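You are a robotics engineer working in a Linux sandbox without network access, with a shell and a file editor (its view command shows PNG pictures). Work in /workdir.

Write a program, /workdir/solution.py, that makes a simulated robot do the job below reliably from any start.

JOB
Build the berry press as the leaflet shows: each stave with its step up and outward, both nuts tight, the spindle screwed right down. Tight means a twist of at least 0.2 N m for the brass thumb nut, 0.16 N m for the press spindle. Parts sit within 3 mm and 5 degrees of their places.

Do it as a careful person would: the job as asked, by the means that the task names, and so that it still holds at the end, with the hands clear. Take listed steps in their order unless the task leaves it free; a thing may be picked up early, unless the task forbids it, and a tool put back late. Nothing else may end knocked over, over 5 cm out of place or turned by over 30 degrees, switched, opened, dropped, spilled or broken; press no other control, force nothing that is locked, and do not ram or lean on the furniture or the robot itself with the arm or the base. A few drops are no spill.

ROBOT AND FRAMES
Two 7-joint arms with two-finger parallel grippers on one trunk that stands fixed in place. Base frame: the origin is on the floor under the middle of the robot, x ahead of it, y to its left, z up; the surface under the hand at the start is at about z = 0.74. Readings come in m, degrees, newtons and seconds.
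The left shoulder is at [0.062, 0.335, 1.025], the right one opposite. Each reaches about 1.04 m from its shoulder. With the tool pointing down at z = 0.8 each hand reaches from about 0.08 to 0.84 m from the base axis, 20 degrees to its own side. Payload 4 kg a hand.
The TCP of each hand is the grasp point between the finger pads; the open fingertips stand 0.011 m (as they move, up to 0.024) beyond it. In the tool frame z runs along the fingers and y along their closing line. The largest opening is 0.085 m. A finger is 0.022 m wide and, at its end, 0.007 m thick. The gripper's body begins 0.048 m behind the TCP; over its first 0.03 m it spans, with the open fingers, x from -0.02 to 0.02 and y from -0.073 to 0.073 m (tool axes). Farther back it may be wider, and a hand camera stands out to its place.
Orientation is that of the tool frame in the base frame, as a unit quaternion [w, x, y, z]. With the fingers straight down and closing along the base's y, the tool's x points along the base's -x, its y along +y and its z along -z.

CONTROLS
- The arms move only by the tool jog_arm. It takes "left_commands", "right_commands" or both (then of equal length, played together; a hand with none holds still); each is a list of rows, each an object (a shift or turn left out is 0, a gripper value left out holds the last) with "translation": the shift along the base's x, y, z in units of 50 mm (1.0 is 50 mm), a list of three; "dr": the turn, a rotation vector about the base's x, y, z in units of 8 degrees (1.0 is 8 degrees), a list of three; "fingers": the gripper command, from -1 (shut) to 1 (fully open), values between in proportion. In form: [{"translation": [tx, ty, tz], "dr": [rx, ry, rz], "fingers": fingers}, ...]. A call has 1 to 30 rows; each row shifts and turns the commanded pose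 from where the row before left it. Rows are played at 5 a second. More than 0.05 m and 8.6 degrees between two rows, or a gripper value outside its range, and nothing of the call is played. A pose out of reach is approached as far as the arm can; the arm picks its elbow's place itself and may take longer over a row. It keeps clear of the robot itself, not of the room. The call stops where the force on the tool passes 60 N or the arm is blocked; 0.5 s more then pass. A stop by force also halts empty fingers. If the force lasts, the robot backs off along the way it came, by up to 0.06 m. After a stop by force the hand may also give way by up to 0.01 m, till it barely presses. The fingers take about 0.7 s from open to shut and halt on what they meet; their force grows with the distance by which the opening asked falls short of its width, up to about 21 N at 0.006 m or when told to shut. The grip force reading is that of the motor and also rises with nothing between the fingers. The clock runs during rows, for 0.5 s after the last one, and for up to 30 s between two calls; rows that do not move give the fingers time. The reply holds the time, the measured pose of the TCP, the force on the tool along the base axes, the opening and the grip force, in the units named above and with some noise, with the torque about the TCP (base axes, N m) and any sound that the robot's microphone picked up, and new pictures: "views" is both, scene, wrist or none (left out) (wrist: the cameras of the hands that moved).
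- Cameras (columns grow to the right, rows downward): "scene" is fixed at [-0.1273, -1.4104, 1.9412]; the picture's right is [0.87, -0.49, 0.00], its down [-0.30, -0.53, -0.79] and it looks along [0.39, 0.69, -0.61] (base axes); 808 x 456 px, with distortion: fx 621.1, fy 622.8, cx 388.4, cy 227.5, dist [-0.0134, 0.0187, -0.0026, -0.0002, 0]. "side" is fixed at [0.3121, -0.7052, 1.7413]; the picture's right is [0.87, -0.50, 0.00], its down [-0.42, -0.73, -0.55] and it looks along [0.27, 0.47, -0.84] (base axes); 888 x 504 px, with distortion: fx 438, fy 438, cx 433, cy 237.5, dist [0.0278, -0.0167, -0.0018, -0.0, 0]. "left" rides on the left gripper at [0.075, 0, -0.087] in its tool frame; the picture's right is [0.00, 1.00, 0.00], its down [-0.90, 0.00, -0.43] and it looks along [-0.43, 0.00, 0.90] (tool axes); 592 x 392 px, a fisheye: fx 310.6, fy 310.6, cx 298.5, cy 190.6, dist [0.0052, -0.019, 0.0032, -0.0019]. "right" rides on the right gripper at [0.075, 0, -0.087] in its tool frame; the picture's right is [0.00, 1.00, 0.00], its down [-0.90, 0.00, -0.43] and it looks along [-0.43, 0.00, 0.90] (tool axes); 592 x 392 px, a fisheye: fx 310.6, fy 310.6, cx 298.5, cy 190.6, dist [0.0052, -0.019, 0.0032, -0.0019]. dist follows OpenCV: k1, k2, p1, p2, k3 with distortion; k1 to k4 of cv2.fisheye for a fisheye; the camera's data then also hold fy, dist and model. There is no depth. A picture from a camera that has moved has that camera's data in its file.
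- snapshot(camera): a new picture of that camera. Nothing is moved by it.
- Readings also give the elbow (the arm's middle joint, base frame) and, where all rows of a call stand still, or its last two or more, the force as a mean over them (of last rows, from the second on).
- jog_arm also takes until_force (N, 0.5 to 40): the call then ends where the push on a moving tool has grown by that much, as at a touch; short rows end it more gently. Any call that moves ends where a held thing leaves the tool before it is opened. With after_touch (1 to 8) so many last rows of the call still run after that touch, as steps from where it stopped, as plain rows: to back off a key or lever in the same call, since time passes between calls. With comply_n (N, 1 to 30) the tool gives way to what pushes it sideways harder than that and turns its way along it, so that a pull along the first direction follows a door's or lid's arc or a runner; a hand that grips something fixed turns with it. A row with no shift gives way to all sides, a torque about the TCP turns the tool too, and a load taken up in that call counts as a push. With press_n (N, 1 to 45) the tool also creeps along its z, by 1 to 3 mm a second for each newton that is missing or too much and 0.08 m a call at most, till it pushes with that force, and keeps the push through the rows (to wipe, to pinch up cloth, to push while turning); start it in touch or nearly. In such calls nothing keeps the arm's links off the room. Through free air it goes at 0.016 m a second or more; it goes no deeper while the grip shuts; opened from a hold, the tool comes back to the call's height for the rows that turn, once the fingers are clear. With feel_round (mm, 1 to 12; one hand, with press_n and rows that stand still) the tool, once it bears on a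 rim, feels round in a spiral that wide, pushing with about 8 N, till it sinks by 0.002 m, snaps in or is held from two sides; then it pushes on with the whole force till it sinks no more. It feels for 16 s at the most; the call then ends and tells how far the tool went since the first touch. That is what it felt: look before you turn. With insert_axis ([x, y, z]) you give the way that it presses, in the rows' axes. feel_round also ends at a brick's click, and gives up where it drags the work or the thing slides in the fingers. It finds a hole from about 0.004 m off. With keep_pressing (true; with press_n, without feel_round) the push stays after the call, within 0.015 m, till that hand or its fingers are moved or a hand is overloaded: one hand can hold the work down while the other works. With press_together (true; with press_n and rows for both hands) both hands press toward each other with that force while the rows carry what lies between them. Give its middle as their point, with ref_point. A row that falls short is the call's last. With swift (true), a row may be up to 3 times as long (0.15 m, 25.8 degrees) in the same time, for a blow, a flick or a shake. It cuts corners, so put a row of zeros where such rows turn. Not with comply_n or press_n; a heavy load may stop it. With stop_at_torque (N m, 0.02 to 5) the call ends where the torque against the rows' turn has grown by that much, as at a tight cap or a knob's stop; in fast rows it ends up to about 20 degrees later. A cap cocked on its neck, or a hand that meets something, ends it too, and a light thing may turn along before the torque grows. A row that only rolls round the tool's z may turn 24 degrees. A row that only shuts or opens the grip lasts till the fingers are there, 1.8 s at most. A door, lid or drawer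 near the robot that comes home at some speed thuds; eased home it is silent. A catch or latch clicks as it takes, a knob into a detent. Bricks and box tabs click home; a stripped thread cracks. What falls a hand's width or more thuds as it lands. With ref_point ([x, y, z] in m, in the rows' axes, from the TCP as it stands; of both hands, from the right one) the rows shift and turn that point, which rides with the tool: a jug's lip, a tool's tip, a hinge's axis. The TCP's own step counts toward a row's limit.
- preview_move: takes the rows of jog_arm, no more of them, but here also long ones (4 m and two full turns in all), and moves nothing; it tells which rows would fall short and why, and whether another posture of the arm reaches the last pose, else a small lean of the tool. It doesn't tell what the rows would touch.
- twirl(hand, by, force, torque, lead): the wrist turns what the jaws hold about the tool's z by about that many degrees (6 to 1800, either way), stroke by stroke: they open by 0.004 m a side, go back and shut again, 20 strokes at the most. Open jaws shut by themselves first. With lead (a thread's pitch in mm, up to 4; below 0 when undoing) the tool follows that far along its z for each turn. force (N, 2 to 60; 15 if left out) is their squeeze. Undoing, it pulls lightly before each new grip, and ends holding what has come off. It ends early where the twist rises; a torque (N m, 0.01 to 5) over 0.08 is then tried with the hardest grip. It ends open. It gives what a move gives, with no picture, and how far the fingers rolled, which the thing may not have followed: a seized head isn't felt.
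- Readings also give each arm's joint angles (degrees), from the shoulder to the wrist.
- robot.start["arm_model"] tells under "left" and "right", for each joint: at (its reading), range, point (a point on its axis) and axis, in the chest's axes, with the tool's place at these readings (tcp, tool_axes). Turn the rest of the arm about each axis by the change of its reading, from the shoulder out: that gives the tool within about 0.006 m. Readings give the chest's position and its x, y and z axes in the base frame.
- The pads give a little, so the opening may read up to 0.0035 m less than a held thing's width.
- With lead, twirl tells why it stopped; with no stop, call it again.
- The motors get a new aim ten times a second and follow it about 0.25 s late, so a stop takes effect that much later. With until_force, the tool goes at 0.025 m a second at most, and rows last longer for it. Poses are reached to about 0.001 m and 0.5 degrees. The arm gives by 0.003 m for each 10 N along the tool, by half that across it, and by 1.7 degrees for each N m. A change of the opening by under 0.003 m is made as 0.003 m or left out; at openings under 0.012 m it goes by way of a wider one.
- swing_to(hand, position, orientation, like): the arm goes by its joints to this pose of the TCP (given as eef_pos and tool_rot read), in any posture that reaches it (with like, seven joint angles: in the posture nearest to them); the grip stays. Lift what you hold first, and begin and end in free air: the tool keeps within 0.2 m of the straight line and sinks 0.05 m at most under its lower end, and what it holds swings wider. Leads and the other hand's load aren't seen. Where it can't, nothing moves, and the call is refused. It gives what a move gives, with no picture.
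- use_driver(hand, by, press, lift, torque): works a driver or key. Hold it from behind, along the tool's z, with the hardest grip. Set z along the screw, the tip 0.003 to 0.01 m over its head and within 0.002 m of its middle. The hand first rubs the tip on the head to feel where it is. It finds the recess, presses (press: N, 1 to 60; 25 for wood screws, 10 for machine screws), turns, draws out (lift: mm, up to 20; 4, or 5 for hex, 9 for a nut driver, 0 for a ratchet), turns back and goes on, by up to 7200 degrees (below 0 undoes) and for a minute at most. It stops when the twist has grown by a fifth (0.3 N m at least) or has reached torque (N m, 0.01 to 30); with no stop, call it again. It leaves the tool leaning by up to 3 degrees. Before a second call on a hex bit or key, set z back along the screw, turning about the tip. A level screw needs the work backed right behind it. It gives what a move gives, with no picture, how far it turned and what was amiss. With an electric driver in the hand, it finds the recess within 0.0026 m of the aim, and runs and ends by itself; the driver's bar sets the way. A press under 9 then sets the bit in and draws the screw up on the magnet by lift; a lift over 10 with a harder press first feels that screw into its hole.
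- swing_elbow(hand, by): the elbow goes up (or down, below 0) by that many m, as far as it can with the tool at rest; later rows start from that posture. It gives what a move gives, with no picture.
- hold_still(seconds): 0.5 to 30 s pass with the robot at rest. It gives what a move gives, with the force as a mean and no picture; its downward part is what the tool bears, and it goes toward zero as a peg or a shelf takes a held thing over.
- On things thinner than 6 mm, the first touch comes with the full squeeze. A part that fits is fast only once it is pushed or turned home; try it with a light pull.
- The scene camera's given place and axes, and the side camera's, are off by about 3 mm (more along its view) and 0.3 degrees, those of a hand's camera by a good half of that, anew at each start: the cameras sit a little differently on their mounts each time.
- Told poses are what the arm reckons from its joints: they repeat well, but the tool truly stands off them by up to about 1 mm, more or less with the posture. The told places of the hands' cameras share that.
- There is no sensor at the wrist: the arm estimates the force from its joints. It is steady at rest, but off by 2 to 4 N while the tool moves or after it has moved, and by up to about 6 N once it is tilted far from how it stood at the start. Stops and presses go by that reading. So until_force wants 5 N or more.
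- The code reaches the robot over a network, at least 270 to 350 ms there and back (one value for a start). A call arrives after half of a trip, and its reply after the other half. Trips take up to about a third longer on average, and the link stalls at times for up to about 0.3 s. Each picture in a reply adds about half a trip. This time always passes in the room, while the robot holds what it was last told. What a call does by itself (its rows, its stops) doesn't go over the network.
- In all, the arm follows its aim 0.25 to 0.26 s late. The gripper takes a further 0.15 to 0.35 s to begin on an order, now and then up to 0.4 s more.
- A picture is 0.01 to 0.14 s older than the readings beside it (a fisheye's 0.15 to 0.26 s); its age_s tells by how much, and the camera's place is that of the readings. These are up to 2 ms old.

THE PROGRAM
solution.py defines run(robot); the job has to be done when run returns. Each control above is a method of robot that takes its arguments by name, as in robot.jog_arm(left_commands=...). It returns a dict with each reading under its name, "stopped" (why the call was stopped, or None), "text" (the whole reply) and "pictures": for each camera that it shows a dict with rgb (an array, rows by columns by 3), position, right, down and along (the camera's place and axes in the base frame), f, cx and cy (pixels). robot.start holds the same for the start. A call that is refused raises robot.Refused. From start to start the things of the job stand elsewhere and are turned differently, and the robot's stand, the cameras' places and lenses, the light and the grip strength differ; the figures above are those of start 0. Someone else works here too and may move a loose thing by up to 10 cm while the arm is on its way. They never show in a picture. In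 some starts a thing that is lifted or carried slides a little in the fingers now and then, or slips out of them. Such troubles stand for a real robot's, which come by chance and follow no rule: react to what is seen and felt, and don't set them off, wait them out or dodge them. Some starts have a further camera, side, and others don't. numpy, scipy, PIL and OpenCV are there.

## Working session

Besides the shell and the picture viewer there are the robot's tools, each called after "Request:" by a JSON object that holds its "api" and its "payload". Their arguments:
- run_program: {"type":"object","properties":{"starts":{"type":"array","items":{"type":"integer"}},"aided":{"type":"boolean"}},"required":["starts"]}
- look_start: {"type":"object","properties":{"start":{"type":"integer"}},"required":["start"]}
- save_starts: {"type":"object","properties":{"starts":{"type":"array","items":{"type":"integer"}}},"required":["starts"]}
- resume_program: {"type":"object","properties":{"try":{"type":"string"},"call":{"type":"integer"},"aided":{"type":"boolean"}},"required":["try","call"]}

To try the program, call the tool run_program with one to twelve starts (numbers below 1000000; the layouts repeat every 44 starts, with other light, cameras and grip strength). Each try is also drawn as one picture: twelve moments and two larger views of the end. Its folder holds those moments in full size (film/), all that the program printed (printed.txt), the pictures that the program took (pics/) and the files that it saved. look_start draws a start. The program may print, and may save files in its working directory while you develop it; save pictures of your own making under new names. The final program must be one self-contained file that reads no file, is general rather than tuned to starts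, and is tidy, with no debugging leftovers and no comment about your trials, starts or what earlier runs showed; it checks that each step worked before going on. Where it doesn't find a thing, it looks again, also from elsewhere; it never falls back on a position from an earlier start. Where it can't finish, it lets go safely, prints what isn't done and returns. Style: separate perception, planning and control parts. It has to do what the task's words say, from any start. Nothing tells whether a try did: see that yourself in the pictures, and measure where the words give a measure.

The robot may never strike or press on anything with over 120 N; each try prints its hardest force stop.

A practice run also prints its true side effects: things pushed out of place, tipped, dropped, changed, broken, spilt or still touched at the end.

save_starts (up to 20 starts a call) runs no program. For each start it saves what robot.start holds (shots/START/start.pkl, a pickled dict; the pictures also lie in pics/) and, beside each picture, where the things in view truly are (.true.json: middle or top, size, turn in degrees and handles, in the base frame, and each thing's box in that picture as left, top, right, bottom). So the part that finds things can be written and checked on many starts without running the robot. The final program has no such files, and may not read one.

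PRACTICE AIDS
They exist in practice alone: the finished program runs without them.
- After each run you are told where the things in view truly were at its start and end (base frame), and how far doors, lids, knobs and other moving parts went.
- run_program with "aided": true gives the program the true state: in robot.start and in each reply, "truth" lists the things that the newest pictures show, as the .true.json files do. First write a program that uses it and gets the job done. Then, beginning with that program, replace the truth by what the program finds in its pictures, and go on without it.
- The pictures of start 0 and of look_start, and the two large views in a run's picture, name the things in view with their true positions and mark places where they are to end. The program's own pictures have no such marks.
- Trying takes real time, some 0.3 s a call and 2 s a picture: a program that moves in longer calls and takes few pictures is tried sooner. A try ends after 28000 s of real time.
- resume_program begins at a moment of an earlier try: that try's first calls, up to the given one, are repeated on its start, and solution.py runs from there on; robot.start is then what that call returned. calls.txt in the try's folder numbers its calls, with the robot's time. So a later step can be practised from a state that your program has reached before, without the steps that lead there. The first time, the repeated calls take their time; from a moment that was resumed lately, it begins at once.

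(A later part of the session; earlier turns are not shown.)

```bash
cd /workdir && cat src/a_geometry.py src/b_shapes.py
```

```text
"""Builds the berry press shown on the leaflet.

The file has five parts: geometry (frames, solids, the parts' shapes), perception,
planning, control, and the job's steps. Lengths are in m, angles in degrees, and
poses are 4 x 4 matrices in the base frame.
"""
import copy
import functools
import itertools
import math

import cv2
import numpy as np
from scipy.optimize import least_squares
from scipy.spatial.transform import Rotation

# =====================================================================================
# Geometry
# =====================================================================================

UP = np.array([0.0, 0.0, 1.0])


class Trouble(Exception):
    """A step did not work out."""


def frame(position=(0, 0, 0), yaw=0.0):
    c, s = math.cos(math.radians(yaw)), math.sin(math.radians(yaw))
    x, y, z = position
    return np.array([[c, -s, 0, x], [s, c, 0, y], [0, 0, 1, z], [0, 0, 0, 1.0]])


def turned(rotation_vector):
    pose = np.eye(4)
    pose[:3, :3] = cv2.Rodrigues(np.radians(np.array(rotation_vector, float)))[0]
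    return pose


def shifted(pose, by):
    return frame(by) @ pose


def raised(pose, by):
    return shifted(pose, (0, 0, by))


def inverse(pose):
    back = np.eye(4)
    back[:3, :3] = pose[:3, :3].T
    back[:3, 3] = -pose[:3, :3].T @ pose[:3, 3]
    return back


def apply(pose, points):
    return np.asarray(points, float) @ pose[:3, :3].T + pose[:3, 3]


def backed(pose, by):
    """The tool drawn back along its own axis."""
    return pose @ frame((0, 0, -by))


def place_of(pose):
    return pose[:3, 3].copy()


def yaw_of(pose):
    return math.degrees(math.atan2(pose[1, 0], pose[0, 0]))


def tilt_of(pose):
    return math.degrees(math.acos(np.clip(pose[2, 2], -1, 1)))


def rotation_between(start, end):
    return Rotation.from_matrix(end[:3, :3] @ start[:3, :3].T).as_rotvec(degrees=True)


def gap(a, b):
    """Level distance between two poses."""
    return math.hypot(a[0, 3] - b[0, 3], a[1, 3] - b[1, 3])


def wrap(angle, period=360.0):
    return (angle + period / 2) % period - period / 2


def heading(yaw):
    return np.array([math.cos(math.radians(yaw)), math.sin(math.radians(yaw)), 0.0])


def bearing(vector):
    return math.degrees(math.atan2(vector[1], vector[0]))


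def unit(vectors):
    return vectors / np.maximum(np.linalg.norm(vectors, axis=-1, keepdims=True), 1e-12)


def ring(radius, z, count, first=0.0):
    angles = np.radians(first) + np.arange(count) * 2 * np.pi / count
    return np.stack([radius * np.cos(angles), radius * np.sin(angles), np.full(count, z)], axis=1)


def steps(low, high, spacing):
    return np.linspace(low, high, max(2, int(math.ceil((high - low) / spacing)) + 1))


def _slab(origin, direction, half):
    direction = np.where(np.abs(direction) < 1e-12, 1e-12, direction)
    a, b = (-half - origin) / direction, (half - origin) / direction
    return np.minimum(a, b), np.maximum(a, b)


def _barrel(origin, direction, radius):
    a = np.maximum(direction[:, 0] ** 2 + direction[:, 1] ** 2, 1e-18)
    b = direction[:, :2] @ origin[:2]
    root = np.sqrt(np.maximum(b * b - a * (origin[:2] @ origin[:2] - radius ** 2), 0))
    return (-b - root) / a, (-b + root) / a


class Box:
    """A cuboid between bounds along the axes of `pose`, which is given in its part's frame."""

    def __init__(self, xs, ys, zs, paint=None, pose=np.eye(4)):
        bounds = np.array([xs, ys, zs], float)
        self.half = np.abs(bounds[:, 1] - bounds[:, 0]) / 2
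        self.pose = pose @ frame(bounds.mean(axis=1))
        self.paint = paint

    def distance(self, points):
        over = np.abs(points) - self.half
        return np.linalg.norm(np.maximum(over, 0), axis=-1) + np.minimum(over.max(axis=-1), 0)

    def entry(self, origin, directions):
        """Multiples of `directions` at which rays enter; inf where they miss."""
        near, far = _slab(origin, directions, self.half)
        near, far = near.max(axis=1), far.min(axis=1)
        return np.where((near < far) & (far > 0), near, np.inf)

    @functools.lru_cache(maxsize=2000)
    def surface(self, spacing):
        axes = [steps(-h, h, spacing) for h in self.half]
        points = np.stack(np.meshgrid(*axes), axis=-1).reshape(-1, 3)
        return points[(np.abs(points) >= self.half - 1e-9).any(axis=1)]

    def outline(self, eye, spacing):
        """Points on the silhouette, its direction there, and the way into the solid."""
        rows = []
        axes = np.eye(3)
        for face, side in itertools.permutations(range(3), 2):
            along = 3 - face - side
            for sign in (-1, 1):
                if abs(eye[face]) <= self.half[face] or sign * eye[side] > self.half[side]:
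                    continue
                corner = axes[face] * self.half[face] * np.sign(eye[face]) + axes[side] * self.half[side] * sign
                reach = self.half[along] - min(0.0015, 0.4 * self.half[along])
                rows += [(corner + axes[along] * t, axes[along], -sign * axes[side])
                         for t in steps(-reach, reach, spacing)]
        return np.array(rows).reshape(-1, 3, 3)


class Tube:
    """A cylinder along the z of `pose`, hollow if it has a bore (a radius)."""

    def __init__(self, radius, zs, paint=None, bore=0.0, pose=np.eye(4)):
        self.radius, self.bore, self.paint = radius, bore, paint
        self.half = np.array([radius, radius, abs(zs[1] - zs[0]) / 2])
        self.pose = pose @ frame((0, 0, (zs[0] + zs[1]) / 2))

    def distance(self, points):
        r = np.hypot(points[..., 0], points[..., 1])
        across = np.maximum(r - self.radius, self.bore - r) if self.bore else r - self.radius
        over = np.abs(points[..., 2]) - self.half[2]
        return np.hypot(np.maximum(across, 0), np.maximum(over, 0)) + np.minimum(np.maximum(across, over), 0)

    def entry(self, origin, directions):
        near, far = _slab(origin[2], directions[:, 2], self.half[2])
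        a, b = _barrel(origin, directions, self.radius)
        near, far = np.maximum(near, a), np.minimum(far, b)
        if self.bore:
            a, b = _barrel(origin, directions, self.bore)
            near = np.where((a < near) & (near < b), b, near)
        return np.where((near < far) & (far > 0), near, np.inf)

    @functools.lru_cache(maxsize=2000)
    def surface(self, spacing):
        radii = steps(self.bore, self.radius, spacing)
        heights = steps(-self.half[2], self.half[2], spacing)
        circles = {(r, z) for r in radii for z in (heights[0], heights[-1])} | {(self.radius, z) for z in heights}
        return np.vstack([ring(r, z, max(1 if r == 0 else 6, int(2 * np.pi * r / spacing)))
                          for r, z in sorted(circles)])

    def outline(self, eye, spacing):
        rows = []
        level = math.hypot(eye[0], eye[1])
        for z in (-self.half[2], self.half[2]):
            cap_seen = eye[2] * np.sign(z) > self.half[2]
            for radius, sense in ((self.radius, 1), (self.bore, -1)):
                if radius == 0 or (sense < 0 and not cap_seen):
                    continue
                for out in ring(1.0, 0.0, max(16, int(2 * np.pi * radius / spacing))):
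                    wall_seen = sense * (out @ eye - radius) > 0
                    point, tangent = radius * out + z * UP, np.array([-out[1], out[0], 0.0])
                    if cap_seen and (not wall_seen or (sense < 0 and self.bore < 0.01)):
                        rows.append((point, tangent, -sense * out))
                    elif wall_seen and not cap_seen:
                        rows.append((point, tangent, -np.sign(z) * UP))
        if level > self.radius:
            spread = math.degrees(math.acos(self.radius / level))
            for out in (heading(bearing(eye) + spread), heading(bearing(eye) - spread)):
                rows += [(self.radius * out + z * UP, UP, -out)
                         for z in 0.85 * steps(-self.half[2], self.half[2], spacing)]
        return np.array(rows).reshape(-1, 3, 3)


class Thing:
    """Solids at a pose."""

    def __init__(self, kind, pose, solids=None):
        self.kind, self.pose = kind, pose
        self.solids = SHAPES[kind] if solids is None else solids

    def at(self, pose):
        return Thing(self.kind, pose, self.solids)

    def distance(self, points):
        return np.min([s.distance(apply(inverse(self.pose @ s.pose), points)) for s in self.solids], axis=0)

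    def entries(self, eye, directions):
        """One row for each solid: where the rays from `eye` enter it."""
        rows = []
        for solid in self.solids:
            back = inverse(self.pose @ solid.pose)
            rows.append(solid.entry(apply(back, eye), directions @ back[:3, :3].T))
        return np.array(rows)

    def surface(self, spacing=0.008):
        return np.vstack([apply(self.pose @ s.pose, s.surface(spacing)) for s in self.solids])


def joined(main, *more):
    """Several things as one, at the pose of the first."""
    solids = list(main.solids)
    for thing in more:
        for solid in map(copy.copy, thing.solids):
            solid.pose = inverse(main.pose) @ thing.pose @ solid.pose
            solids.append(solid)
    return Thing(main.kind, main.pose, solids)


# Each part's origin lies in the middle of its underside. The x axis points to the base's two
# close pins, along the pan's spout, to the side of a stave that has the step, and along the beam.
TABLE_Z = 0.74
BASE_TOP, PIN_HEIGHT = 0.028, 0.012
ROD_Y, ROD_TOP = 0.1, 0.192
PAN_RADIUS, PAN_WALL, PAN_HEIGHT, PAN_PLATE = 0.066, 0.004, 0.03, 0.022
SLOT_RADIUS, SLOT_FLOOR = 0.044, 0.004
STAVE_STEP, STAVE_LENGTH, TAB_MIDDLE = 0.075, 0.095, -0.0025
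HOOP_RADIUS, HOOP_WALL, HOOP_HEIGHT = 0.0505, 0.004, 0.016
STAMP_HEIGHT = 0.097
POST_HEIGHT = 0.124
BEAM_HEIGHT = 0.022
NUT_HEIGHT = 0.0143
BLOCK_HEIGHT = 0.036
SHAFT_LENGTH, BAR_Z, BAR_LENGTH, SPINDLE_LENGTH = 0.06, 0.0695, 0.055, 0.079

PINS = [(0.0706, -0.0135), (0.0706, 0.0135), (-0.051, -0.051), (-0.051, 0.051)]
PAN_HOLES = np.vstack([ring(r, PAN_PLATE, n, 90) for r, n in ((0.0084, 6), (0.0175, 12), (0.0266, 18))])
PAN_SLOTS = [frame(yaw=36 * k) @ frame((SLOT_RADIUS, 0, SLOT_FLOOR)) for k in range(10)]
RACK_SLOTS = [frame((x, y, 0.005)) for x in (0.026, -0.026) for y in (-0.084, -0.042, 0, 0.042, 0.084)]
ALONG_X = turned((0, 90, 0))
ALONG_Y = turned((-90, 0, 0))

SHAPES = {
    "base": [Box((-0.08, 0.08), (-0.125, 0.125), (0.004, BASE_TOP - 0.0035), "wood")]
    + [Tube(0.004, (BASE_TOP, ROD_TOP - 0.001), "steel", pose=frame((0, y, 0))) for y in (-ROD_Y, ROD_Y)]
    + [Tube(0.004, (BASE_TOP, BASE_TOP + PIN_HEIGHT), pose=frame((x, y, 0))) for x, y in PINS],
    "pan": [Tube(PAN_RADIUS, (0, PAN_HEIGHT), "enamel", bore=PAN_RADIUS - PAN_WALL),
            Tube(0.053, (0, PAN_PLATE)),
            Tube(0.0055, (PAN_RADIUS, 0.098), "white", pose=frame((0, 0, 0.012)) @ ALONG_X)],
    "stave": [Box((-0.006, 0.006), (-0.01, 0.01), (0, STAVE_STEP), "pale"),
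              Box((-0.006, 0.001), (-0.01, 0.01), (STAVE_STEP, STAVE_LENGTH - 0.003), "pale"),
              Box((-0.006, -0.002), (-0.01, 0.01), (STAVE_LENGTH - 0.003, STAVE_LENGTH), "pale")],
    "hoop": [Tube(HOOP_RADIUS, (0, HOOP_HEIGHT), "green", bore=HOOP_RADIUS - HOOP_WALL)],
    "stamp": [Tube(0.036, (0, 0.012), "wood"), Tube(0.014, (0.012, STAMP_HEIGHT), "wood")],
    "post": [Tube(0.015, (0, POST_HEIGHT), "wood", bore=0.005)],
    "beam": [Box((-0.12, 0.12), (-0.017, 0.017), (0, BEAM_HEIGHT), "green")],
    "nut": [Tube(0.013, (0, NUT_HEIGHT), "brass", bore=0.004)],
    "spindle": [Tube(0.006, (0, SHAFT_LENGTH), "steel"), Tube(0.0095, (SHAFT_LENGTH, SPINDLE_LENGTH), "steel"),
                Tube(0.0068, (-BAR_LENGTH / 2, BAR_LENGTH / 2), "black", pose=frame((0, 0, BAR_Z)) @ ALONG_Y)],
    "rack": [Box((-0.047, 0.047), (-0.106, 0.106), (0, 0.022), "dark")],
    "block": [Box((-0.0315, 0.0315), (-0.0315, 0.0315), (0, BLOCK_HEIGHT), "dark")],
}

MAX_OPENING = 0.085


def fingertip(opening):
    """How far the fingertips stand beyond the TCP; they swing forward as they shut."""
    return math.sqrt(0.0575 ** 2 - (opening / 2 - 0.0057) ** 2) - 0.033


def gripper(pose, opening):
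    return Thing("gripper", pose, gripper_solids(round(opening, 3)))


@functools.lru_cache(maxsize=None)
def gripper_solids(opening):
    """The hand in its tool frame; the first nine solids are those that its camera sees."""
    def link(start, end, half_width):
        dy, dz = end[0] - start[0], end[1] - start[1]
        place = frame((0, *start)) @ turned((-math.degrees(math.atan2(dy, dz)), 0, 0))
        return Box((-half_width, half_width), (-0.006, 0.006), (-0.005, math.hypot(dy, dz) + 0.005), pose=place)

    tip, pad = fingertip(opening), opening / 2
    crank = 0.8 * (1 - opening / MAX_OPENING)
    knuckle = (0.0306 + 0.0315 * math.cos(crank) + 0.0041 * math.sin(crank),
               -0.0835 + 0.0315 * math.sin(crank) - 0.0041 * math.cos(crank))
    solids = []
    for s in (-1, 1):
        solids += [Box((-0.011, 0.011), (s * pad, s * (pad + 0.0075)), (tip - 0.04, tip)),
                   link((s * 0.0132, -0.0775), (s * (pad + 0.0075), tip - 0.0445), 0.0195),
                   link((s * (pad + 0.0075), tip - 0.0445), (s * (pad + 0.0255), tip - 0.051), 0.0135),
                   link((s * knuckle[0], knuckle[1]), (s * (pad + 0.0255), tip - 0.051), 0.0145)]
    solids += [Box((-0.02, 0.02), (-0.04, 0.04), (-0.1, -0.066)),
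               Tube(0.0385, (-0.145, -0.095)),
               Box((-0.058, -0.03), (-0.018, 0.018), (-0.118, -0.08)),
               Box((0.062, 0.098), (-0.016, 0.016), (-0.115, -0.081)),
               Box((0.03, 0.077), (-0.046, 0.046), (-0.162, -0.14)),
               Tube(0.047, (-0.35, -0.145))]
    return solids
```

```bash
cd /workdir && cat src/c_vision.py src/d_scene.py
```

```text
# =====================================================================================
# Perception
# =====================================================================================

CAMERA = frame((0.075, 0, -0.087)) @ turned((0, -25.5, 0)) @ frame(yaw=90)
WARM = np.array([0.7, 0.2, -0.7])
GREEN = np.array([-0.55, 0.6, -0.55])
BRIGHT = np.array([0.58, 0.58, 0.58])


class View:
    """One picture of a hand's fisheye camera, with the hand's pose at that moment."""

    def __init__(self, picture, tcp, opening, mount=np.eye(4)):
        self.rgb = np.asarray(picture["rgb"], np.float32)
        self.focal = np.array([picture["f"], picture.get("fy", picture["f"])])
        self.centre = np.array([picture["cx"], picture["cy"]])
        self.dist = np.asarray(picture["dist"], float)
        u, _, vt = np.linalg.svd(np.array([picture["right"], picture["down"], picture["along"]]).T)
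        self.tool = frame(tcp)
        self.tool[:3, :3] = u @ vt @ CAMERA[:3, :3].T
        self.opening, self.mount = opening, mount
        self._free = None

    @property
    def pose(self):
        return self.tool @ CAMERA @ self.mount

    @property
    def eye(self):
        return place_of(self.pose)

    def _stretch(self, angle):
        square = angle * angle
        k = self.dist
        return 1 + square * (k[0] + square * (k[1] + square * (k[2] + square * k[3])))

    def project(self, points, pose=None):
        q = apply(inverse(self.pose if pose is None else pose), points)
        r = np.maximum(np.hypot(q[..., 0], q[..., 1]), 1e-12)
        angle = np.minimum(np.arctan2(r, q[..., 2]), 1.4)
        return q[..., :2] * (angle * self._stretch(angle) / r)[..., None] * self.focal + self.centre

    def rays(self, pixels):
        flat = (np.asarray(pixels, float) - self.centre) / self.focal
        r = np.maximum(np.linalg.norm(flat, axis=-1), 1e-12)
        angle = r
        for _ in range(6):
            angle = r / self._stretch(np.minimum(angle, 1.4))
        local = np.concatenate([flat * (np.sin(angle) / r)[..., None], np.cos(angle)[..., None]], axis=-1)
        return local @ self.pose[:3, :3].T

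    def on_level(self, pixels, z):
        rays = self.rays(pixels)
        return self.eye + rays * ((z - self.eye[2]) / np.minimum(rays[..., 2], -1e-3))[..., None]

    @property
    def free(self):
        """1 where the picture shows the room, 0 on the own fingers and beyond the lens."""
        if self._free is None:
            height, width = self.rgb.shape[:2]
            covered = np.ones((height, width), np.uint8)
            cv2.circle(covered, tuple(int(c) for c in self.centre), int(1.04 * self.focal[0]), 0, -1)
            for solid in gripper(self.tool, self.opening).solids[:9]:
                pixels = self.project(apply(self.tool @ solid.pose, solid.surface(0.02)))
                cv2.fillConvexPoly(covered, cv2.convexHull(np.round(pixels).astype(np.int32)), 1)
            self._free = 1 - cv2.dilate(covered, np.ones((5, 5), np.uint8)).astype(np.float32)
        return self._free

    def unmasked(self):
        """The same view, with the fingers' region counted as well."""
        view = copy.copy(self)
        view._free = np.ones(self.rgb.shape[:2], np.float32)
        return view

    @staticmethod
    def sample(image, pixels):
        """The image at these pixels; zero beyond its borders."""
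        pixels = np.asarray(pixels, np.float32)
        count = pixels[..., 0].size
        grid = np.zeros((max(1, -(-count // 1024)) * 1024, 2), np.float32)
        grid[:count] = pixels.reshape(-1, 2)
        values = cv2.remap(image, grid.reshape(-1, 1024, 2), None, cv2.INTER_LINEAR)
        return values.reshape(-1, *image.shape[2:])[:count].reshape(pixels.shape[:-1] + image.shape[2:])

    def shows(self, points, things=()):
        """Which of the points are in the picture and hidden by none of the things."""
        seen = self.sample(self.free, self.project(points)) > 0.99
        sight = points - self.eye
        short = 1 - 0.001 / np.linalg.norm(sight, axis=1)
        for thing in things:
            seen &= thing.entries(self.eye, sight).min(axis=0) > short
        return seen


def nudge(step):
    """A small change of pose from three shifts and a rotation vector."""
    return frame(step[:3]) @ turned(step[3:])


def visible_outline(thing, view, others):
    """Points on the thing's silhouette in this view, with their image normals pointing inward."""
    spacing = max(0.0012, 0.007 * np.linalg.norm(place_of(thing.pose) - view.eye))
    points, normals = [np.zeros((0, 3))], [np.zeros((0, 2))]
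    for solid in thing.solids:
        place = thing.pose @ solid.pose
        rows = solid.outline(apply(inverse(place), view.eye), spacing) if solid.paint else []
        if not len(rows):
            continue
        point = apply(place, rows[:, 0])
        tangent, inward = rows[:, 1] @ place[:3, :3].T, rows[:, 2] @ place[:3, :3].T
        keep = view.shows(point - 0.0002 * inward, [thing, *others])
        behind = thing.entries(view.eye, point - 0.0006 * inward - view.eye)
        for other, entry in zip(thing.solids, behind):
            if other is not solid and other.paint == solid.paint:
                keep &= ~np.isfinite(entry)
        pixel = view.project(point)
        along = unit(view.project(point + 1e-4 * tangent) - pixel)
        normal = np.stack([-along[:, 1], along[:, 0]], axis=1)
        normal *= np.where(np.sum(normal * (view.project(point + 1e-4 * inward) - pixel), axis=1) < 0, -1, 1)[:, None]
        points.append(point[keep])
        normals.append(normal[keep])
    return np.vstack(points), np.vstack(normals)


def find_edges(view, pixels, normals, radius, contrast):
    """The strongest colour step along each normal: its offset in pixels and its strength."""
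    offsets = np.arange(-radius - 1.5, radius + 1.75, 0.5)
    line = pixels[:, None] + offsets[None, :, None] * normals[:, None]
    along = np.stack([normals[:, 1], -normals[:, 0]], axis=1)[:, None]
    profile = sum(view.sample(view.rgb, line + t * along) for t in (-1, 0, 1)) / 3
    change = profile[:, 4:] + profile[:, 3:-1] - profile[:, 1:-3] - profile[:, :-4]
    strength = np.linalg.norm(change, axis=2) / 2
    if contrast is not None:
        strength *= np.clip(3 * (change @ contrast) / (2 * strength + 1e-6), 0, 1)
    free = view.sample(view.free, line) > 0.99
    strength *= free[:, 4:] & free[:, :-4]
    offsets = offsets[2:-2]
    inner = strength[:, 1:-1]
    peaks = inner * ((inner >= strength[:, :-2]) & (inner > strength[:, 2:]))
    best = np.argmax(np.sqrt(peaks) * np.exp(-0.3 * (offsets[1:-1] / radius) ** 2), axis=1)
    rows = np.arange(len(pixels))
    a, b, c = strength[rows, best], strength[rows, best + 1], strength[rows, best + 2]
    fine = np.clip(0.5 * (a - c) / np.minimum(a - 2 * b + c, -1e-6), -0.5, 0.5)
    return offsets[best + 1] + 0.5 * fine, peaks[rows, best]


def find_spots(view, points, size, radius):
    """The pixel of a dark spot of this size near each point, and how distinct it is."""
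    scale = view.focal[0] * size / np.linalg.norm(points.mean(axis=0) - view.eye)
    sigma = max(0.9, 0.3 * scale)
    grey = np.log(view.rgb.mean(axis=2) + 8)
    depth = cv2.GaussianBlur(grey, (0, 0), 2.2 * sigma) - cv2.GaussianBlur(grey, (0, 0), sigma)
    span = np.arange(-radius - 1, radius + 2)
    window = np.round(view.project(points))[:, None, None] + np.stack(np.meshgrid(span, span), axis=-1)
    values = view.sample(depth, window)
    rows = np.arange(len(points))
    i, j = np.unravel_index(values[:, 1:-1, 1:-1].reshape(len(points), -1).argmax(axis=1), (len(span) - 2,) * 2)
    i, j = i + 1, j + 1
    top = values[rows, i, j]
    fine, is_peak = [], np.ones(len(points), bool)
    for a, c in ((values[rows, i, j - 1], values[rows, i, j + 1]), (values[rows, i - 1, j], values[rows, i + 1, j])):
        fine.append(np.clip(0.5 * (a - c) / np.minimum(a - 2 * top + c, -1e-6), -0.5, 0.5))
        is_peak &= (top >= a) & (top >= c)
    return window[rows, i, j] + np.stack(fine, axis=1), top * is_peak


class Fit:
    """A fitted pose; support is the share of the expected marks that were found in their places."""

    def __init__(self, pose, support, count):
        self.pose, self.support, self.count = pose, support, count

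    def good(self, support=0.5, count=12):
        return self.support >= support and self.count >= count


def edge_marks(thing, view, others, radius, contrast):
    points, normals = visible_outline(thing, view, others)
    if not len(points):
        return points, normals, normals, np.zeros(0)
    pixels = view.project(points)
    offset, strength = find_edges(view, pixels, normals, radius, contrast)
    return points, pixels + offset[:, None] * normals, normals, np.clip((strength - 6) / 18, 0, 1)


def spot_marks(thing, view, others, radius, spots, size):
    points = apply(thing.pose, spots)
    points = points[view.shows(points + 0.0005 * thing.pose[:3, 2], [thing, *others])]
    if not len(points):
        return points, np.zeros((0, 2)), np.zeros((0, 2)), np.zeros(0)
    pixels, depth = find_spots(view, points, size, int(math.ceil(radius)))
    normals = np.repeat(np.eye(2), len(points), axis=0)
    return np.tile(points, (2, 1)), np.tile(pixels, (2, 1)), normals, np.tile(np.clip((depth - 0.015) / 0.03, 0, 1), 2)


def fit_pose(thing, views, freedom, marks, radii=(5, 3, 2), pivot=None):
    """Moves the thing till its marks lie where the pictures show them.

    `marks(thing, view, radius)` gives points, the pixels found for them, the directions in
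    which these count, and weights. `freedom` is how far the thing may be expected to shift
    and turn, along and about the axes of `pivot`.
    """
    pivot = thing.pose if pivot is None else pivot
    freedom, back = np.array(freedom, float), inverse(pivot)
    free, state = np.flatnonzero(freedom), np.zeros(6)
    support, count = 0.0, 0

    def motion(values):
        return pivot @ nudge(values * freedom) @ back

    for radius in radii:
        now = motion(state)
        found = [marks(thing.at(now @ thing.pose), view, radius) for view in views]
        weights = np.concatenate([f[3] for f in found])
        count = len(weights)
        if count < 4:
            break

        def misses(values):
            move = motion(values) @ inverse(now)
            return np.concatenate([np.sum((view.project(apply(move, points)) - pixels) * normals, axis=1)
                                   for view, (points, pixels, normals, _) in zip(views, found)])

        for scale in (0.6 * radius, 0.4 * radius, 0.25 * radius, 0.25 * radius):
            miss = misses(state)
            slopes = np.stack([(misses(state + 1e-3 * np.eye(6)[k]) - miss) / 1e-3 for k in free], axis=1)
            weighted = slopes * (weights / (1 + (miss / scale) ** 2) ** 2)[:, None]
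            state[free] -= np.linalg.solve(weighted.T @ slopes + np.eye(len(free)), weighted.T @ miss + state[free])
        support = float(np.mean((np.abs(misses(state)) < 1.0) & (weights > 0.2)))
    return Fit(motion(state) @ thing.pose, support, count)


def fit_outline(thing, views, freedom, others=(), contrast=None, radii=(5, 3, 2), pivot=None):
    return fit_pose(thing, views, freedom, lambda t, v, r: edge_marks(t, v, others, r, contrast), radii, pivot)


def fit_holes(pan, views, freedom, others=(), radii=(3, 2), pivot=None):
    return fit_pose(pan, views, freedom, lambda t, v, r: spot_marks(t, v, others, r, PAN_HOLES, 0.003), radii, pivot)


def calibrate_mount(views, pan):
    """The camera's true seat on the hand, from views of the pan's holes with the hand turned."""
    seen = []
    for view in views:
        fit = fit_holes(pan, [view], (0.004, 0.004, 0.002, 0, 0, 3), radii=(4, 3, 2))
        if fit.good(0.7, 40):
            points = apply(fit.pose, PAN_HOLES)
            shown = view.shows(points + 0.0005 * UP)
            seen.append((view, PAN_HOLES[shown], find_spots(view, points[shown], 0.003, 2)[0]))
    if len(seen) < 3:
        raise Trouble("the pan's holes were not seen well enough")
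    spread = np.array([0.002, 0.002, 0.003, 0.2, 0.2, 0.2])

    def pan_pose(x):
        return pan.pose @ frame((x[6] * 0.001, x[7] * 0.001, 0), x[8])

    def misses(x):
        mount = nudge(x[:6] * spread)
        return np.concatenate([(view.project(apply(pan_pose(x), holes), view.tool @ CAMERA @ mount) - pixels).ravel()
                               for view, holes, pixels in seen] + [0.7 * x[:6]])

    best = least_squares(misses, np.zeros(9), loss="soft_l1", f_scale=0.5).x
    return nudge(best[:6] * spread), pan_pose(best)


class Scene:
    """What is known of the table and of the things on it, by name. Held things are not in it."""

    def __init__(self):
        self.things = {}

    def __getitem__(self, name):
        return self.things[name]

    def others(self, *names):
        return [thing for name, thing in self.things.items() if name not in names]

    def obstacles(self, *names):
        return np.vstack([thing.surface() for thing in self.others(*names)])
```

```bash
cd /workdir && cat src/e_planning.py src/f_control.py
```

```text
# =====================================================================================
# Planning
# =====================================================================================

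SHOULDER = {"left": np.array([0.06, 0.33, 1.025]), "right": np.array([0.06, -0.33, 1.025])}
UPPER_ARM, FOREARM, WRIST_TO_TCP = 0.4208, 0.3143, 0.3095
POINTING_DOWN = np.diag([1.0, -1.0, -1.0, 1.0])


def tool_pose(position, yaw, lean=(0, 0, 0)):
    """The tool pointing down with its camera toward `yaw`, then leant by a level rotation vector."""
    return frame(position) @ turned(lean) @ frame(yaw=yaw) @ POINTING_DOWN


def leaning(toward, angle):
    """The lean that makes the fingers point toward this bearing."""
    return angle * heading(toward - 90)


def lean_and_yaw(pose):
    axis = np.cross(-UP, pose[:3, 2])
    lean = unit(axis) * math.degrees(math.atan2(np.linalg.norm(axis), -pose[2, 2]))
    return lean, yaw_of(turned(-lean) @ pose)


def wrist_of(pose):
    return pose[:3, 3] - WRIST_TO_TCP * pose[:3, 2]


def azimuth(side, position):
    return bearing(position - SHOULDER[side])


def unwound_yaw(side, pose):
    """The tool's yaw, counted so that turning between two such values never meets the wrist's end."""
    middle = azimuth(side, wrist_of(pose))
    return middle + wrap(lean_and_yaw(pose)[1] - middle)


def line_between(side, start, end, pace):
    """Poses along a straight move, each within one row's limits of the one before."""
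    lean_a, lean_b = lean_and_yaw(start)[0], lean_and_yaw(end)[0]
    yaw_a, yaw_b = unwound_yaw(side, start), unwound_yaw(side, end)
    if abs(wrap(yaw_b - yaw_a)) < 15:
        yaw_b = yaw_a + wrap(yaw_b - yaw_a)
    turn = abs(yaw_b - yaw_a) + np.linalg.norm(lean_b - lean_a)
    way = end[:3, 3] - start[:3, 3]
    count = max(1, math.ceil(np.linalg.norm(way) / pace - 1e-6), math.ceil(turn / 8.0))
    return [tool_pose(start[:3, 3] + t * way, yaw_a + t * (yaw_b - yaw_a), lean_a + t * (lean_b - lean_a))
            for t in np.arange(1, count + 1) / count]


def easy_joints(side, pose):
    """Joint angles for this pose with the elbow straight up, near enough to choose a posture by."""
    span = wrist_of(pose) - SHOULDER[side]
    length = min(np.linalg.norm(span), UPPER_ARM + FOREARM - 1e-6)
    rise = math.degrees(math.atan2(span[2], math.hypot(span[0], span[1])))
    at_shoulder = math.acos(np.clip((UPPER_ARM ** 2 + length ** 2 - FOREARM ** 2) / (2 * UPPER_ARM * length), -1, 1))
    at_elbow = math.acos(np.clip((UPPER_ARM ** 2 + FOREARM ** 2 - length ** 2) / (2 * UPPER_ARM * FOREARM), -1, 1))
    shoulder, elbow = 90 - rise - math.degrees(at_shoulder), 180 - math.degrees(at_elbow)
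    rest = inverse(frame(yaw=bearing(span)) @ turned((0, shoulder + elbow, 0))) @ pose @ frame(yaw=180)
    bend = math.degrees(math.acos(np.clip(rest[2, 2], -1, 1)))
    roll = bearing(rest[:3, 2])
    if abs(roll) > 110:
        roll, bend = wrap(roll + 180), -bend
    twist = yaw_of(inverse(frame(yaw=roll) @ turned((0, bend, 0))) @ rest)
    sign = 1 if side == "left" else -1
    return [-sign * bearing(span), shoulder, 0.0, elbow, sign * roll, bend, sign * twist]


def strain(side, pose):
    """0 for an easy pose, growing toward the arm's limits; 1 or more where it is out of reach."""
    joints = easy_joints(side, pose)
    length = np.linalg.norm(wrist_of(pose) - SHOULDER[side])
    return max(0.0, (length - 0.66) / 0.062, (joints[3] - 130) / 14, (abs(joints[5]) - 98) / 15,
               (abs(joints[6]) - 120) / 45, (abs(joints[0]) - 70) / 50)


def effort(side, pose):
    """How little the arm likes this pose; infinite out of reach."""
    load = strain(side, pose)
    turn = wrap(lean_and_yaw(pose)[1] - azimuth(side, wrist_of(pose)))
    return math.inf if load >= 1 else load ** 2 + 0.3 * (turn / 180) ** 2 + 0.3 * ((180 - tilt_of(pose)) / 45) ** 2


def clearance(body, pose, points):
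    """The least distance of a body, given in the frame of the tool at `pose`, from the points and the table."""
    local = apply(inverse(pose), points)
    local = local[(np.abs(local[:, :2]).max(axis=1) < 0.16) & (local[:, 2] < 0.16)]
    room = body.at(pose @ body.pose).surface(0.03)[:, 2].min() - TABLE_Z
    return min(room, body.distance(local).min()) if len(local) else room


def within_reach(side, pose):
    inward = -0.01 * heading(azimuth(side, wrist_of(pose)))
    for _ in range(30):
        if np.linalg.norm(wrist_of(pose) - SHOULDER[side]) < 0.718:
            break
        pose = shifted(pose, inward)
    return pose


def route(side, start, end, body, points, margin=0.02):
    """Corners of a way from start to end that keeps the body off the points: up, across and down."""
    def passable(a, b, room):
        return all(strain(side, pose) < 1.1 and clearance(body, pose, points) >= room
                   for pose in line_between(side, a, b, 0.015))

    def corner(pose, height):
        return within_reach(side, raised(pose, max(0.0, height - pose[2, 3])))

    if passable(start, end, margin) and clearance(body, start, points) >= margin:
        return [end]
    near_start, near_end = (min(0.004, clearance(body, pose, points) - 0.001) for pose in (start, end))
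    for room in (margin, 0.4 * margin):
        for height in np.arange(min(start[2, 3], end[2, 3]), 1.16, 0.02):
            a, b = corner(start, height), corner(end, height)
            if (clearance(body, a, points) >= room and clearance(body, b, points) >= room and passable(a, b, room)
                    and passable(start, a, near_start) and passable(b, end, near_end)):
                return [a, b, end]
    raise Trouble("there is no free way for the hand")


class Grip:
    """A tool pose in a part's frame. The tool's axis runs through `centre`, leant about the closing
    line, and the fingertips end `beyond` it. The fingers come `play` wider than the part is there."""

    def __init__(self, centre, beyond, yaw, lean, width, play):
        self.pose = backed(tool_pose(centre, yaw, leaning(yaw, lean)), fingertip(width) - beyond)
        self.width, self.opening = width, width + play


ALL_ROUND = range(0, 360, 30)
RIM_MIDDLE, HOOP_MIDDLE = PAN_RADIUS - PAN_WALL / 2, HOOP_RADIUS - HOOP_WALL / 2


def above_table(lean, height=0.0025):
    """The height of the fingertips' middle at which their lower corner stays clear."""
    return height + 0.011 * abs(math.sin(math.radians(lean)))


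def fitting_grips(kind):
    """Grips with which a part can be put into its place."""
    if kind == "pan":
        return [Grip(RIM_MIDDLE * heading(a) + 0.015 * UP, 0, a + turn, 0, PAN_WALL, 0.01)
                for a in (36, 144, 180, 216, 324) for turn in (-90, 90)]
    if kind == "stave":
        return [Grip((TAB_MIDDLE, 0, STAVE_STEP + 0.003), 0, yaw, 0, 0.007, 0.012) for yaw in (-90, 90)]
    if kind == "hoop":
        return [Grip(HOOP_MIDDLE * heading(a) + 0.009 * UP, 0, a + turn, 0, HOOP_WALL, 0.012)
                for a in ALL_ROUND for turn in (-90, 90)]
    if kind == "stamp":
        return [Grip((0, 0, STAMP_HEIGHT - 0.008), 0.01, yaw, 0, 0.028, 0.014) for yaw in ALL_ROUND]
    if kind == "post":
        return [Grip((0, 0, POST_HEIGHT - 0.02), 0.01, yaw, 0, 0.03, 0.016) for yaw in ALL_ROUND]
    if kind == "beam":
        return [Grip((0, 0, above_table(0)), 0, yaw, 0, 0.034, 0.016) for yaw in (0, 180)]
    if kind == "nut":
        return [Grip((0, 0, above_table(0)), 0, yaw, 0, 0.026, 0.014) for yaw in ALL_ROUND]
    return [Grip((0, 0, BAR_Z), 0.009, yaw, 0, BAR_LENGTH, 0.014) for yaw in (0, 180)]


def moving_grips(kind):
    """Grips with which an upright part can be set down elsewhere; leaning ones reach farther."""
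    leans = (0, 15, 30, 45)
    if kind == "hoop":
        return [Grip(HOOP_MIDDLE * heading(a) + above_table(lean) * UP, 0, a + turn, lean, HOOP_WALL, 0.012)
                for a in ALL_ROUND for turn in (-90, 90) for lean in leans]
    if kind == "stamp":
        return [Grip((0, 0, STAMP_HEIGHT - 0.02), 0.01, yaw, lean, 0.026, 0.014) for yaw in ALL_ROUND for lean in leans]
    if kind == "post":
        return [Grip((0, 0, POST_HEIGHT - 0.02), 0.01, yaw, lean, 0.03, 0.016) for yaw in ALL_ROUND for lean in leans]
    if kind == "beam":
        return [Grip((0, 0, above_table(lean)), 0, yaw, lean, 0.034, 0.016) for yaw in (0, 180) for lean in leans]
    if kind == "nut":
        return [Grip((0, 0, above_table(lean)), 0, yaw, lean, 0.026, 0.014) for yaw in ALL_ROUND for lean in leans]
    return fitting_grips(kind) if kind == "pan" else []


def passing_grips(kind):
    """Grips from the side that leave a part's top free for the other hand."""
    leans = (60, 75, 90, 105, 120, -60, -75, -90, -105, -120)
    if kind == "stave":
        return [Grip((0, 0, 0.045), beyond, yaw, lean, width, 0.012) for lean in leans
                for yaw, width, beyond in ((0, 0.02, 0.002), (180, 0.02, 0.002), (90, 0.012, 0.006), (-90, 0.012, 0.006))]
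    if kind == "post":
        return [Grip((0, 0, 0.055), 0.009, yaw, lean, 0.03, 0.016) for yaw in ALL_ROUND for lean in leans]
    if kind == "stamp":
        return [Grip((0, 0, 0.04), 0.009, yaw, lean, 0.026, 0.016) for yaw in ALL_ROUND for lean in leans]
    if kind == "spindle":
        return [Grip((0, 0, 0.038), 0.005, yaw, lean, 0.012, 0.014) for yaw in (0, 180) for lean in leans]
    return []


def turns_of(pose, kind):
    """The poses in which a part looks and works just as at `pose`."""
    yaws = {"pan": (0,), "stave": (0,), "beam": (0, 180)}.get(kind, ALL_ROUND)
    return [pose @ frame(yaw=yaw) for yaw in yaws]


def has_room(pose, opening, points, room=0.003):
    """Whether the hand can stand at this pose and come to it along its axis."""
    hand = gripper(np.eye(4), opening)
    return all(clearance(hand, backed(pose, by), points) >= (room if by else 0.5 * room) for by in (0, 0.02, 0.05))


def choose_goal(side, held, opening, goals, rise, points):
    """The easiest of the goals for a part that is at `held` in the tool frame and comes down by `rise`."""
    back = inverse(held)
    costs = [max(effort(side, goal @ back), effort(side, raised(goal @ back, rise))) for goal in goals]
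    for index in np.argsort(costs):
        if math.isfinite(costs[index]) and has_room(goals[index] @ back, opening, points):
            return goals[index], costs[index]
    return None, math.inf


def choose_grip(thing, grips, points, follow_up, sides=tuple(SHOULDER)):
    """The hand and grip that take the thing most easily. `follow_up(side, grip)` is the cost of what comes after."""
    options = []
    for side, grip in itertools.product(sides, grips):
        pose = thing.pose @ grip.pose
        cost = max(effort(side, pose), effort(side, raised(pose, 0.03)))
        if math.isfinite(cost) and pose[2, 2] < 0.1:
            options.append((cost, side, grip))
    best = (math.inf, None, None)
    for cost, side, grip in sorted(options, key=lambda option: option[0]):
        if cost >= best[0]:
            break
        pose = thing.pose @ grip.pose
        if has_room(pose, grip.opening, points):
            cramped = max(0.0, 0.012 - gripper(pose, grip.opening).distance(points).min()) / 0.03
            total = cost + cramped + follow_up(side, grip)
            if total < best[0]:
                best = (total, side, grip)
    return best[1:]


# =====================================================================================
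# Control
# =====================================================================================

ROW_SHIFT, ROW_TURN, MAX_ROWS = 0.05, 8.0, 30
BRISK, STEADY, SLOW, CREEP = 0.04, 0.02, 0.006, 0.002


def quaternion(pose):
    x, y, z, w = Rotation.from_matrix(pose[:3, :3]).as_quat()
    return [float(w), float(x), float(y), float(z)]


def rows_along(start, poses):
    """Rows through the poses and the pose where they end. The robot reads three decimals,
    so each row makes up for the rounding of the one before."""
    rows, now = [], start
    for pose in poses:
        shift = np.round((pose[:3, 3] - now[:3, 3]) / ROW_SHIFT, 3)
        turn = np.round(rotation_between(now, pose) / ROW_TURN, 3)
        rows.append({"translation": shift.tolist(), "dr": turn.tolist()})
        now = frame(now[:3, 3] + shift * ROW_SHIFT) @ turned(turn * ROW_TURN) @ frame(-now[:3, 3]) @ now
    return rows, now


class Link:
    """The robot and its latest readings."""

    def __init__(self, robot):
        self.robot, self.readings = robot, robot.start

    def call(self, control, **arguments):
        try:
            reply = getattr(self.robot, control)(**arguments)
        except self.robot.Refused as refusal:
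            raise Trouble(f"{control} was refused: {refusal}") from None
        if "left_eef_pos" in reply:
            self.readings = reply
        return reply


class Hand:
    """One arm with its gripper and camera.

    `aim` is the pose that it was last told; `load` is the thing that it holds, in the tool frame.
    """

    def __init__(self, link, side):
        self.link, self.side = link, side
        self.aim = self.pose
        self.mount = np.eye(4)
        self.load, self.load_name, self.grip = None, None, None

    def reading(self, name):
        return self.link.readings[f"{self.side}_{name}"]

    @property
    def pose(self):
        w, x, y, z = self.reading("tool_rot")
        pose = frame(self.reading("eef_pos"))
        pose[:3, :3] = Rotation.from_quat([x, y, z, w]).as_matrix()
        return pose

    @property
    def opening(self):
        return self.reading("grip_width")

    @property
    def force(self):
        return np.array(self.reading("wrist_force"))

    @property
    def body(self):
        """The gripper with its load, in the tool frame."""
        return joined(gripper(np.eye(4), self.opening), *([self.load] if self.load else []))

    @property
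    def carried(self):
        """The load where it is in the room."""
        return self.load.at(self.pose @ self.load.pose)

    def pose_for(self, goal):
        """The tool's pose that brings the load to this goal."""
        return goal @ inverse(self.load.pose)

    def holds(self, width):
        return max(0.002, width - 0.004) < self.opening < width + 0.003

    def play(self, rows, **options):
        return self.link.call("jog_arm", **{f"{self.side}_commands": rows}, **options)

    def follow(self, poses, **options):
        """Goes through the poses, one row each. Gives the reason if the arm stopped early."""
        for first in range(0, len(poses), MAX_ROWS):
            rows, end = rows_along(self.aim, poses[first:first + MAX_ROWS])
            reply = self.play(rows, **options)
            self.aim = self.pose if reply["stopped"] or "press_n" in options else end
            if reply["stopped"]:
                return reply["stopped"]
        return None

    def go(self, *targets, pace=BRISK, **options):
        """Moves in straight lines from target to target."""
        poses, start = [], self.aim
        for target in targets:
            poses += line_between(self.side, start, target, pace)
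            start = target
        return self.follow(poses, **options)

    def move(self, *targets, pace=BRISK):
        """Moves through free air, and makes sure that the hand arrives."""
        for _ in range(2):
            stopped = self.go(*targets, pace=pace)
            if stopped:
                raise Trouble(f"the {self.side} hand {stopped}")
            if (np.linalg.norm(place_of(self.pose) - place_of(self.aim)) < 0.003
                    and np.linalg.norm(rotation_between(self.pose, self.aim)) < 2):
                return
            self.aim, targets = self.pose, targets[-1:]
        raise Trouble(f"the {self.side} hand falls short of its aim")

    def settle(self, target, point=(0, 0, 0), tolerance=0.0004):
        """Trims the aim till a point in the tool frame is over the place that it has at `target`."""
        for _ in range(4):
            miss = (apply(self.pose, point) - apply(target, point)) * (1, 1, 0)
            if np.linalg.norm(miss) < tolerance:
                return
            self.go(shifted(self.aim, -0.9 * miss))

    def touch(self, way, force=6.0, pace=CREEP):
        """Shifts the hand by `way` or till it meets something. True if it did."""
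        start, along = self.aim, unit(np.asarray(way, float))
        stopped = self.go(shifted(start, way), pace=pace, until_force=force)
        if stopped and "row's line" in stopped:
            self.aim = shifted(start, along * (along @ (place_of(self.pose) - place_of(start))))
        return bool(stopped)

    def swing(self, target):
        """Takes the arm to the target in a posture with the elbow up and the wrist unwound."""
        self.link.call("swing_to", hand=self.side, position=place_of(target).tolist(),
                       orientation=quaternion(target), like=easy_joints(self.side, target))
        self.aim = target

    def rest(self, rows=2, **options):
        return self.play([{}] * rows, **options)

    def set_opening(self, opening):
        self.play([{"fingers": float(np.clip(2 * opening / MAX_OPENING - 1, -1, 1))}])

    def look(self):
        reply = self.rest(views="wrist")
        return View(reply["pictures"][self.side], place_of(self.pose), self.opening, self.mount)
```

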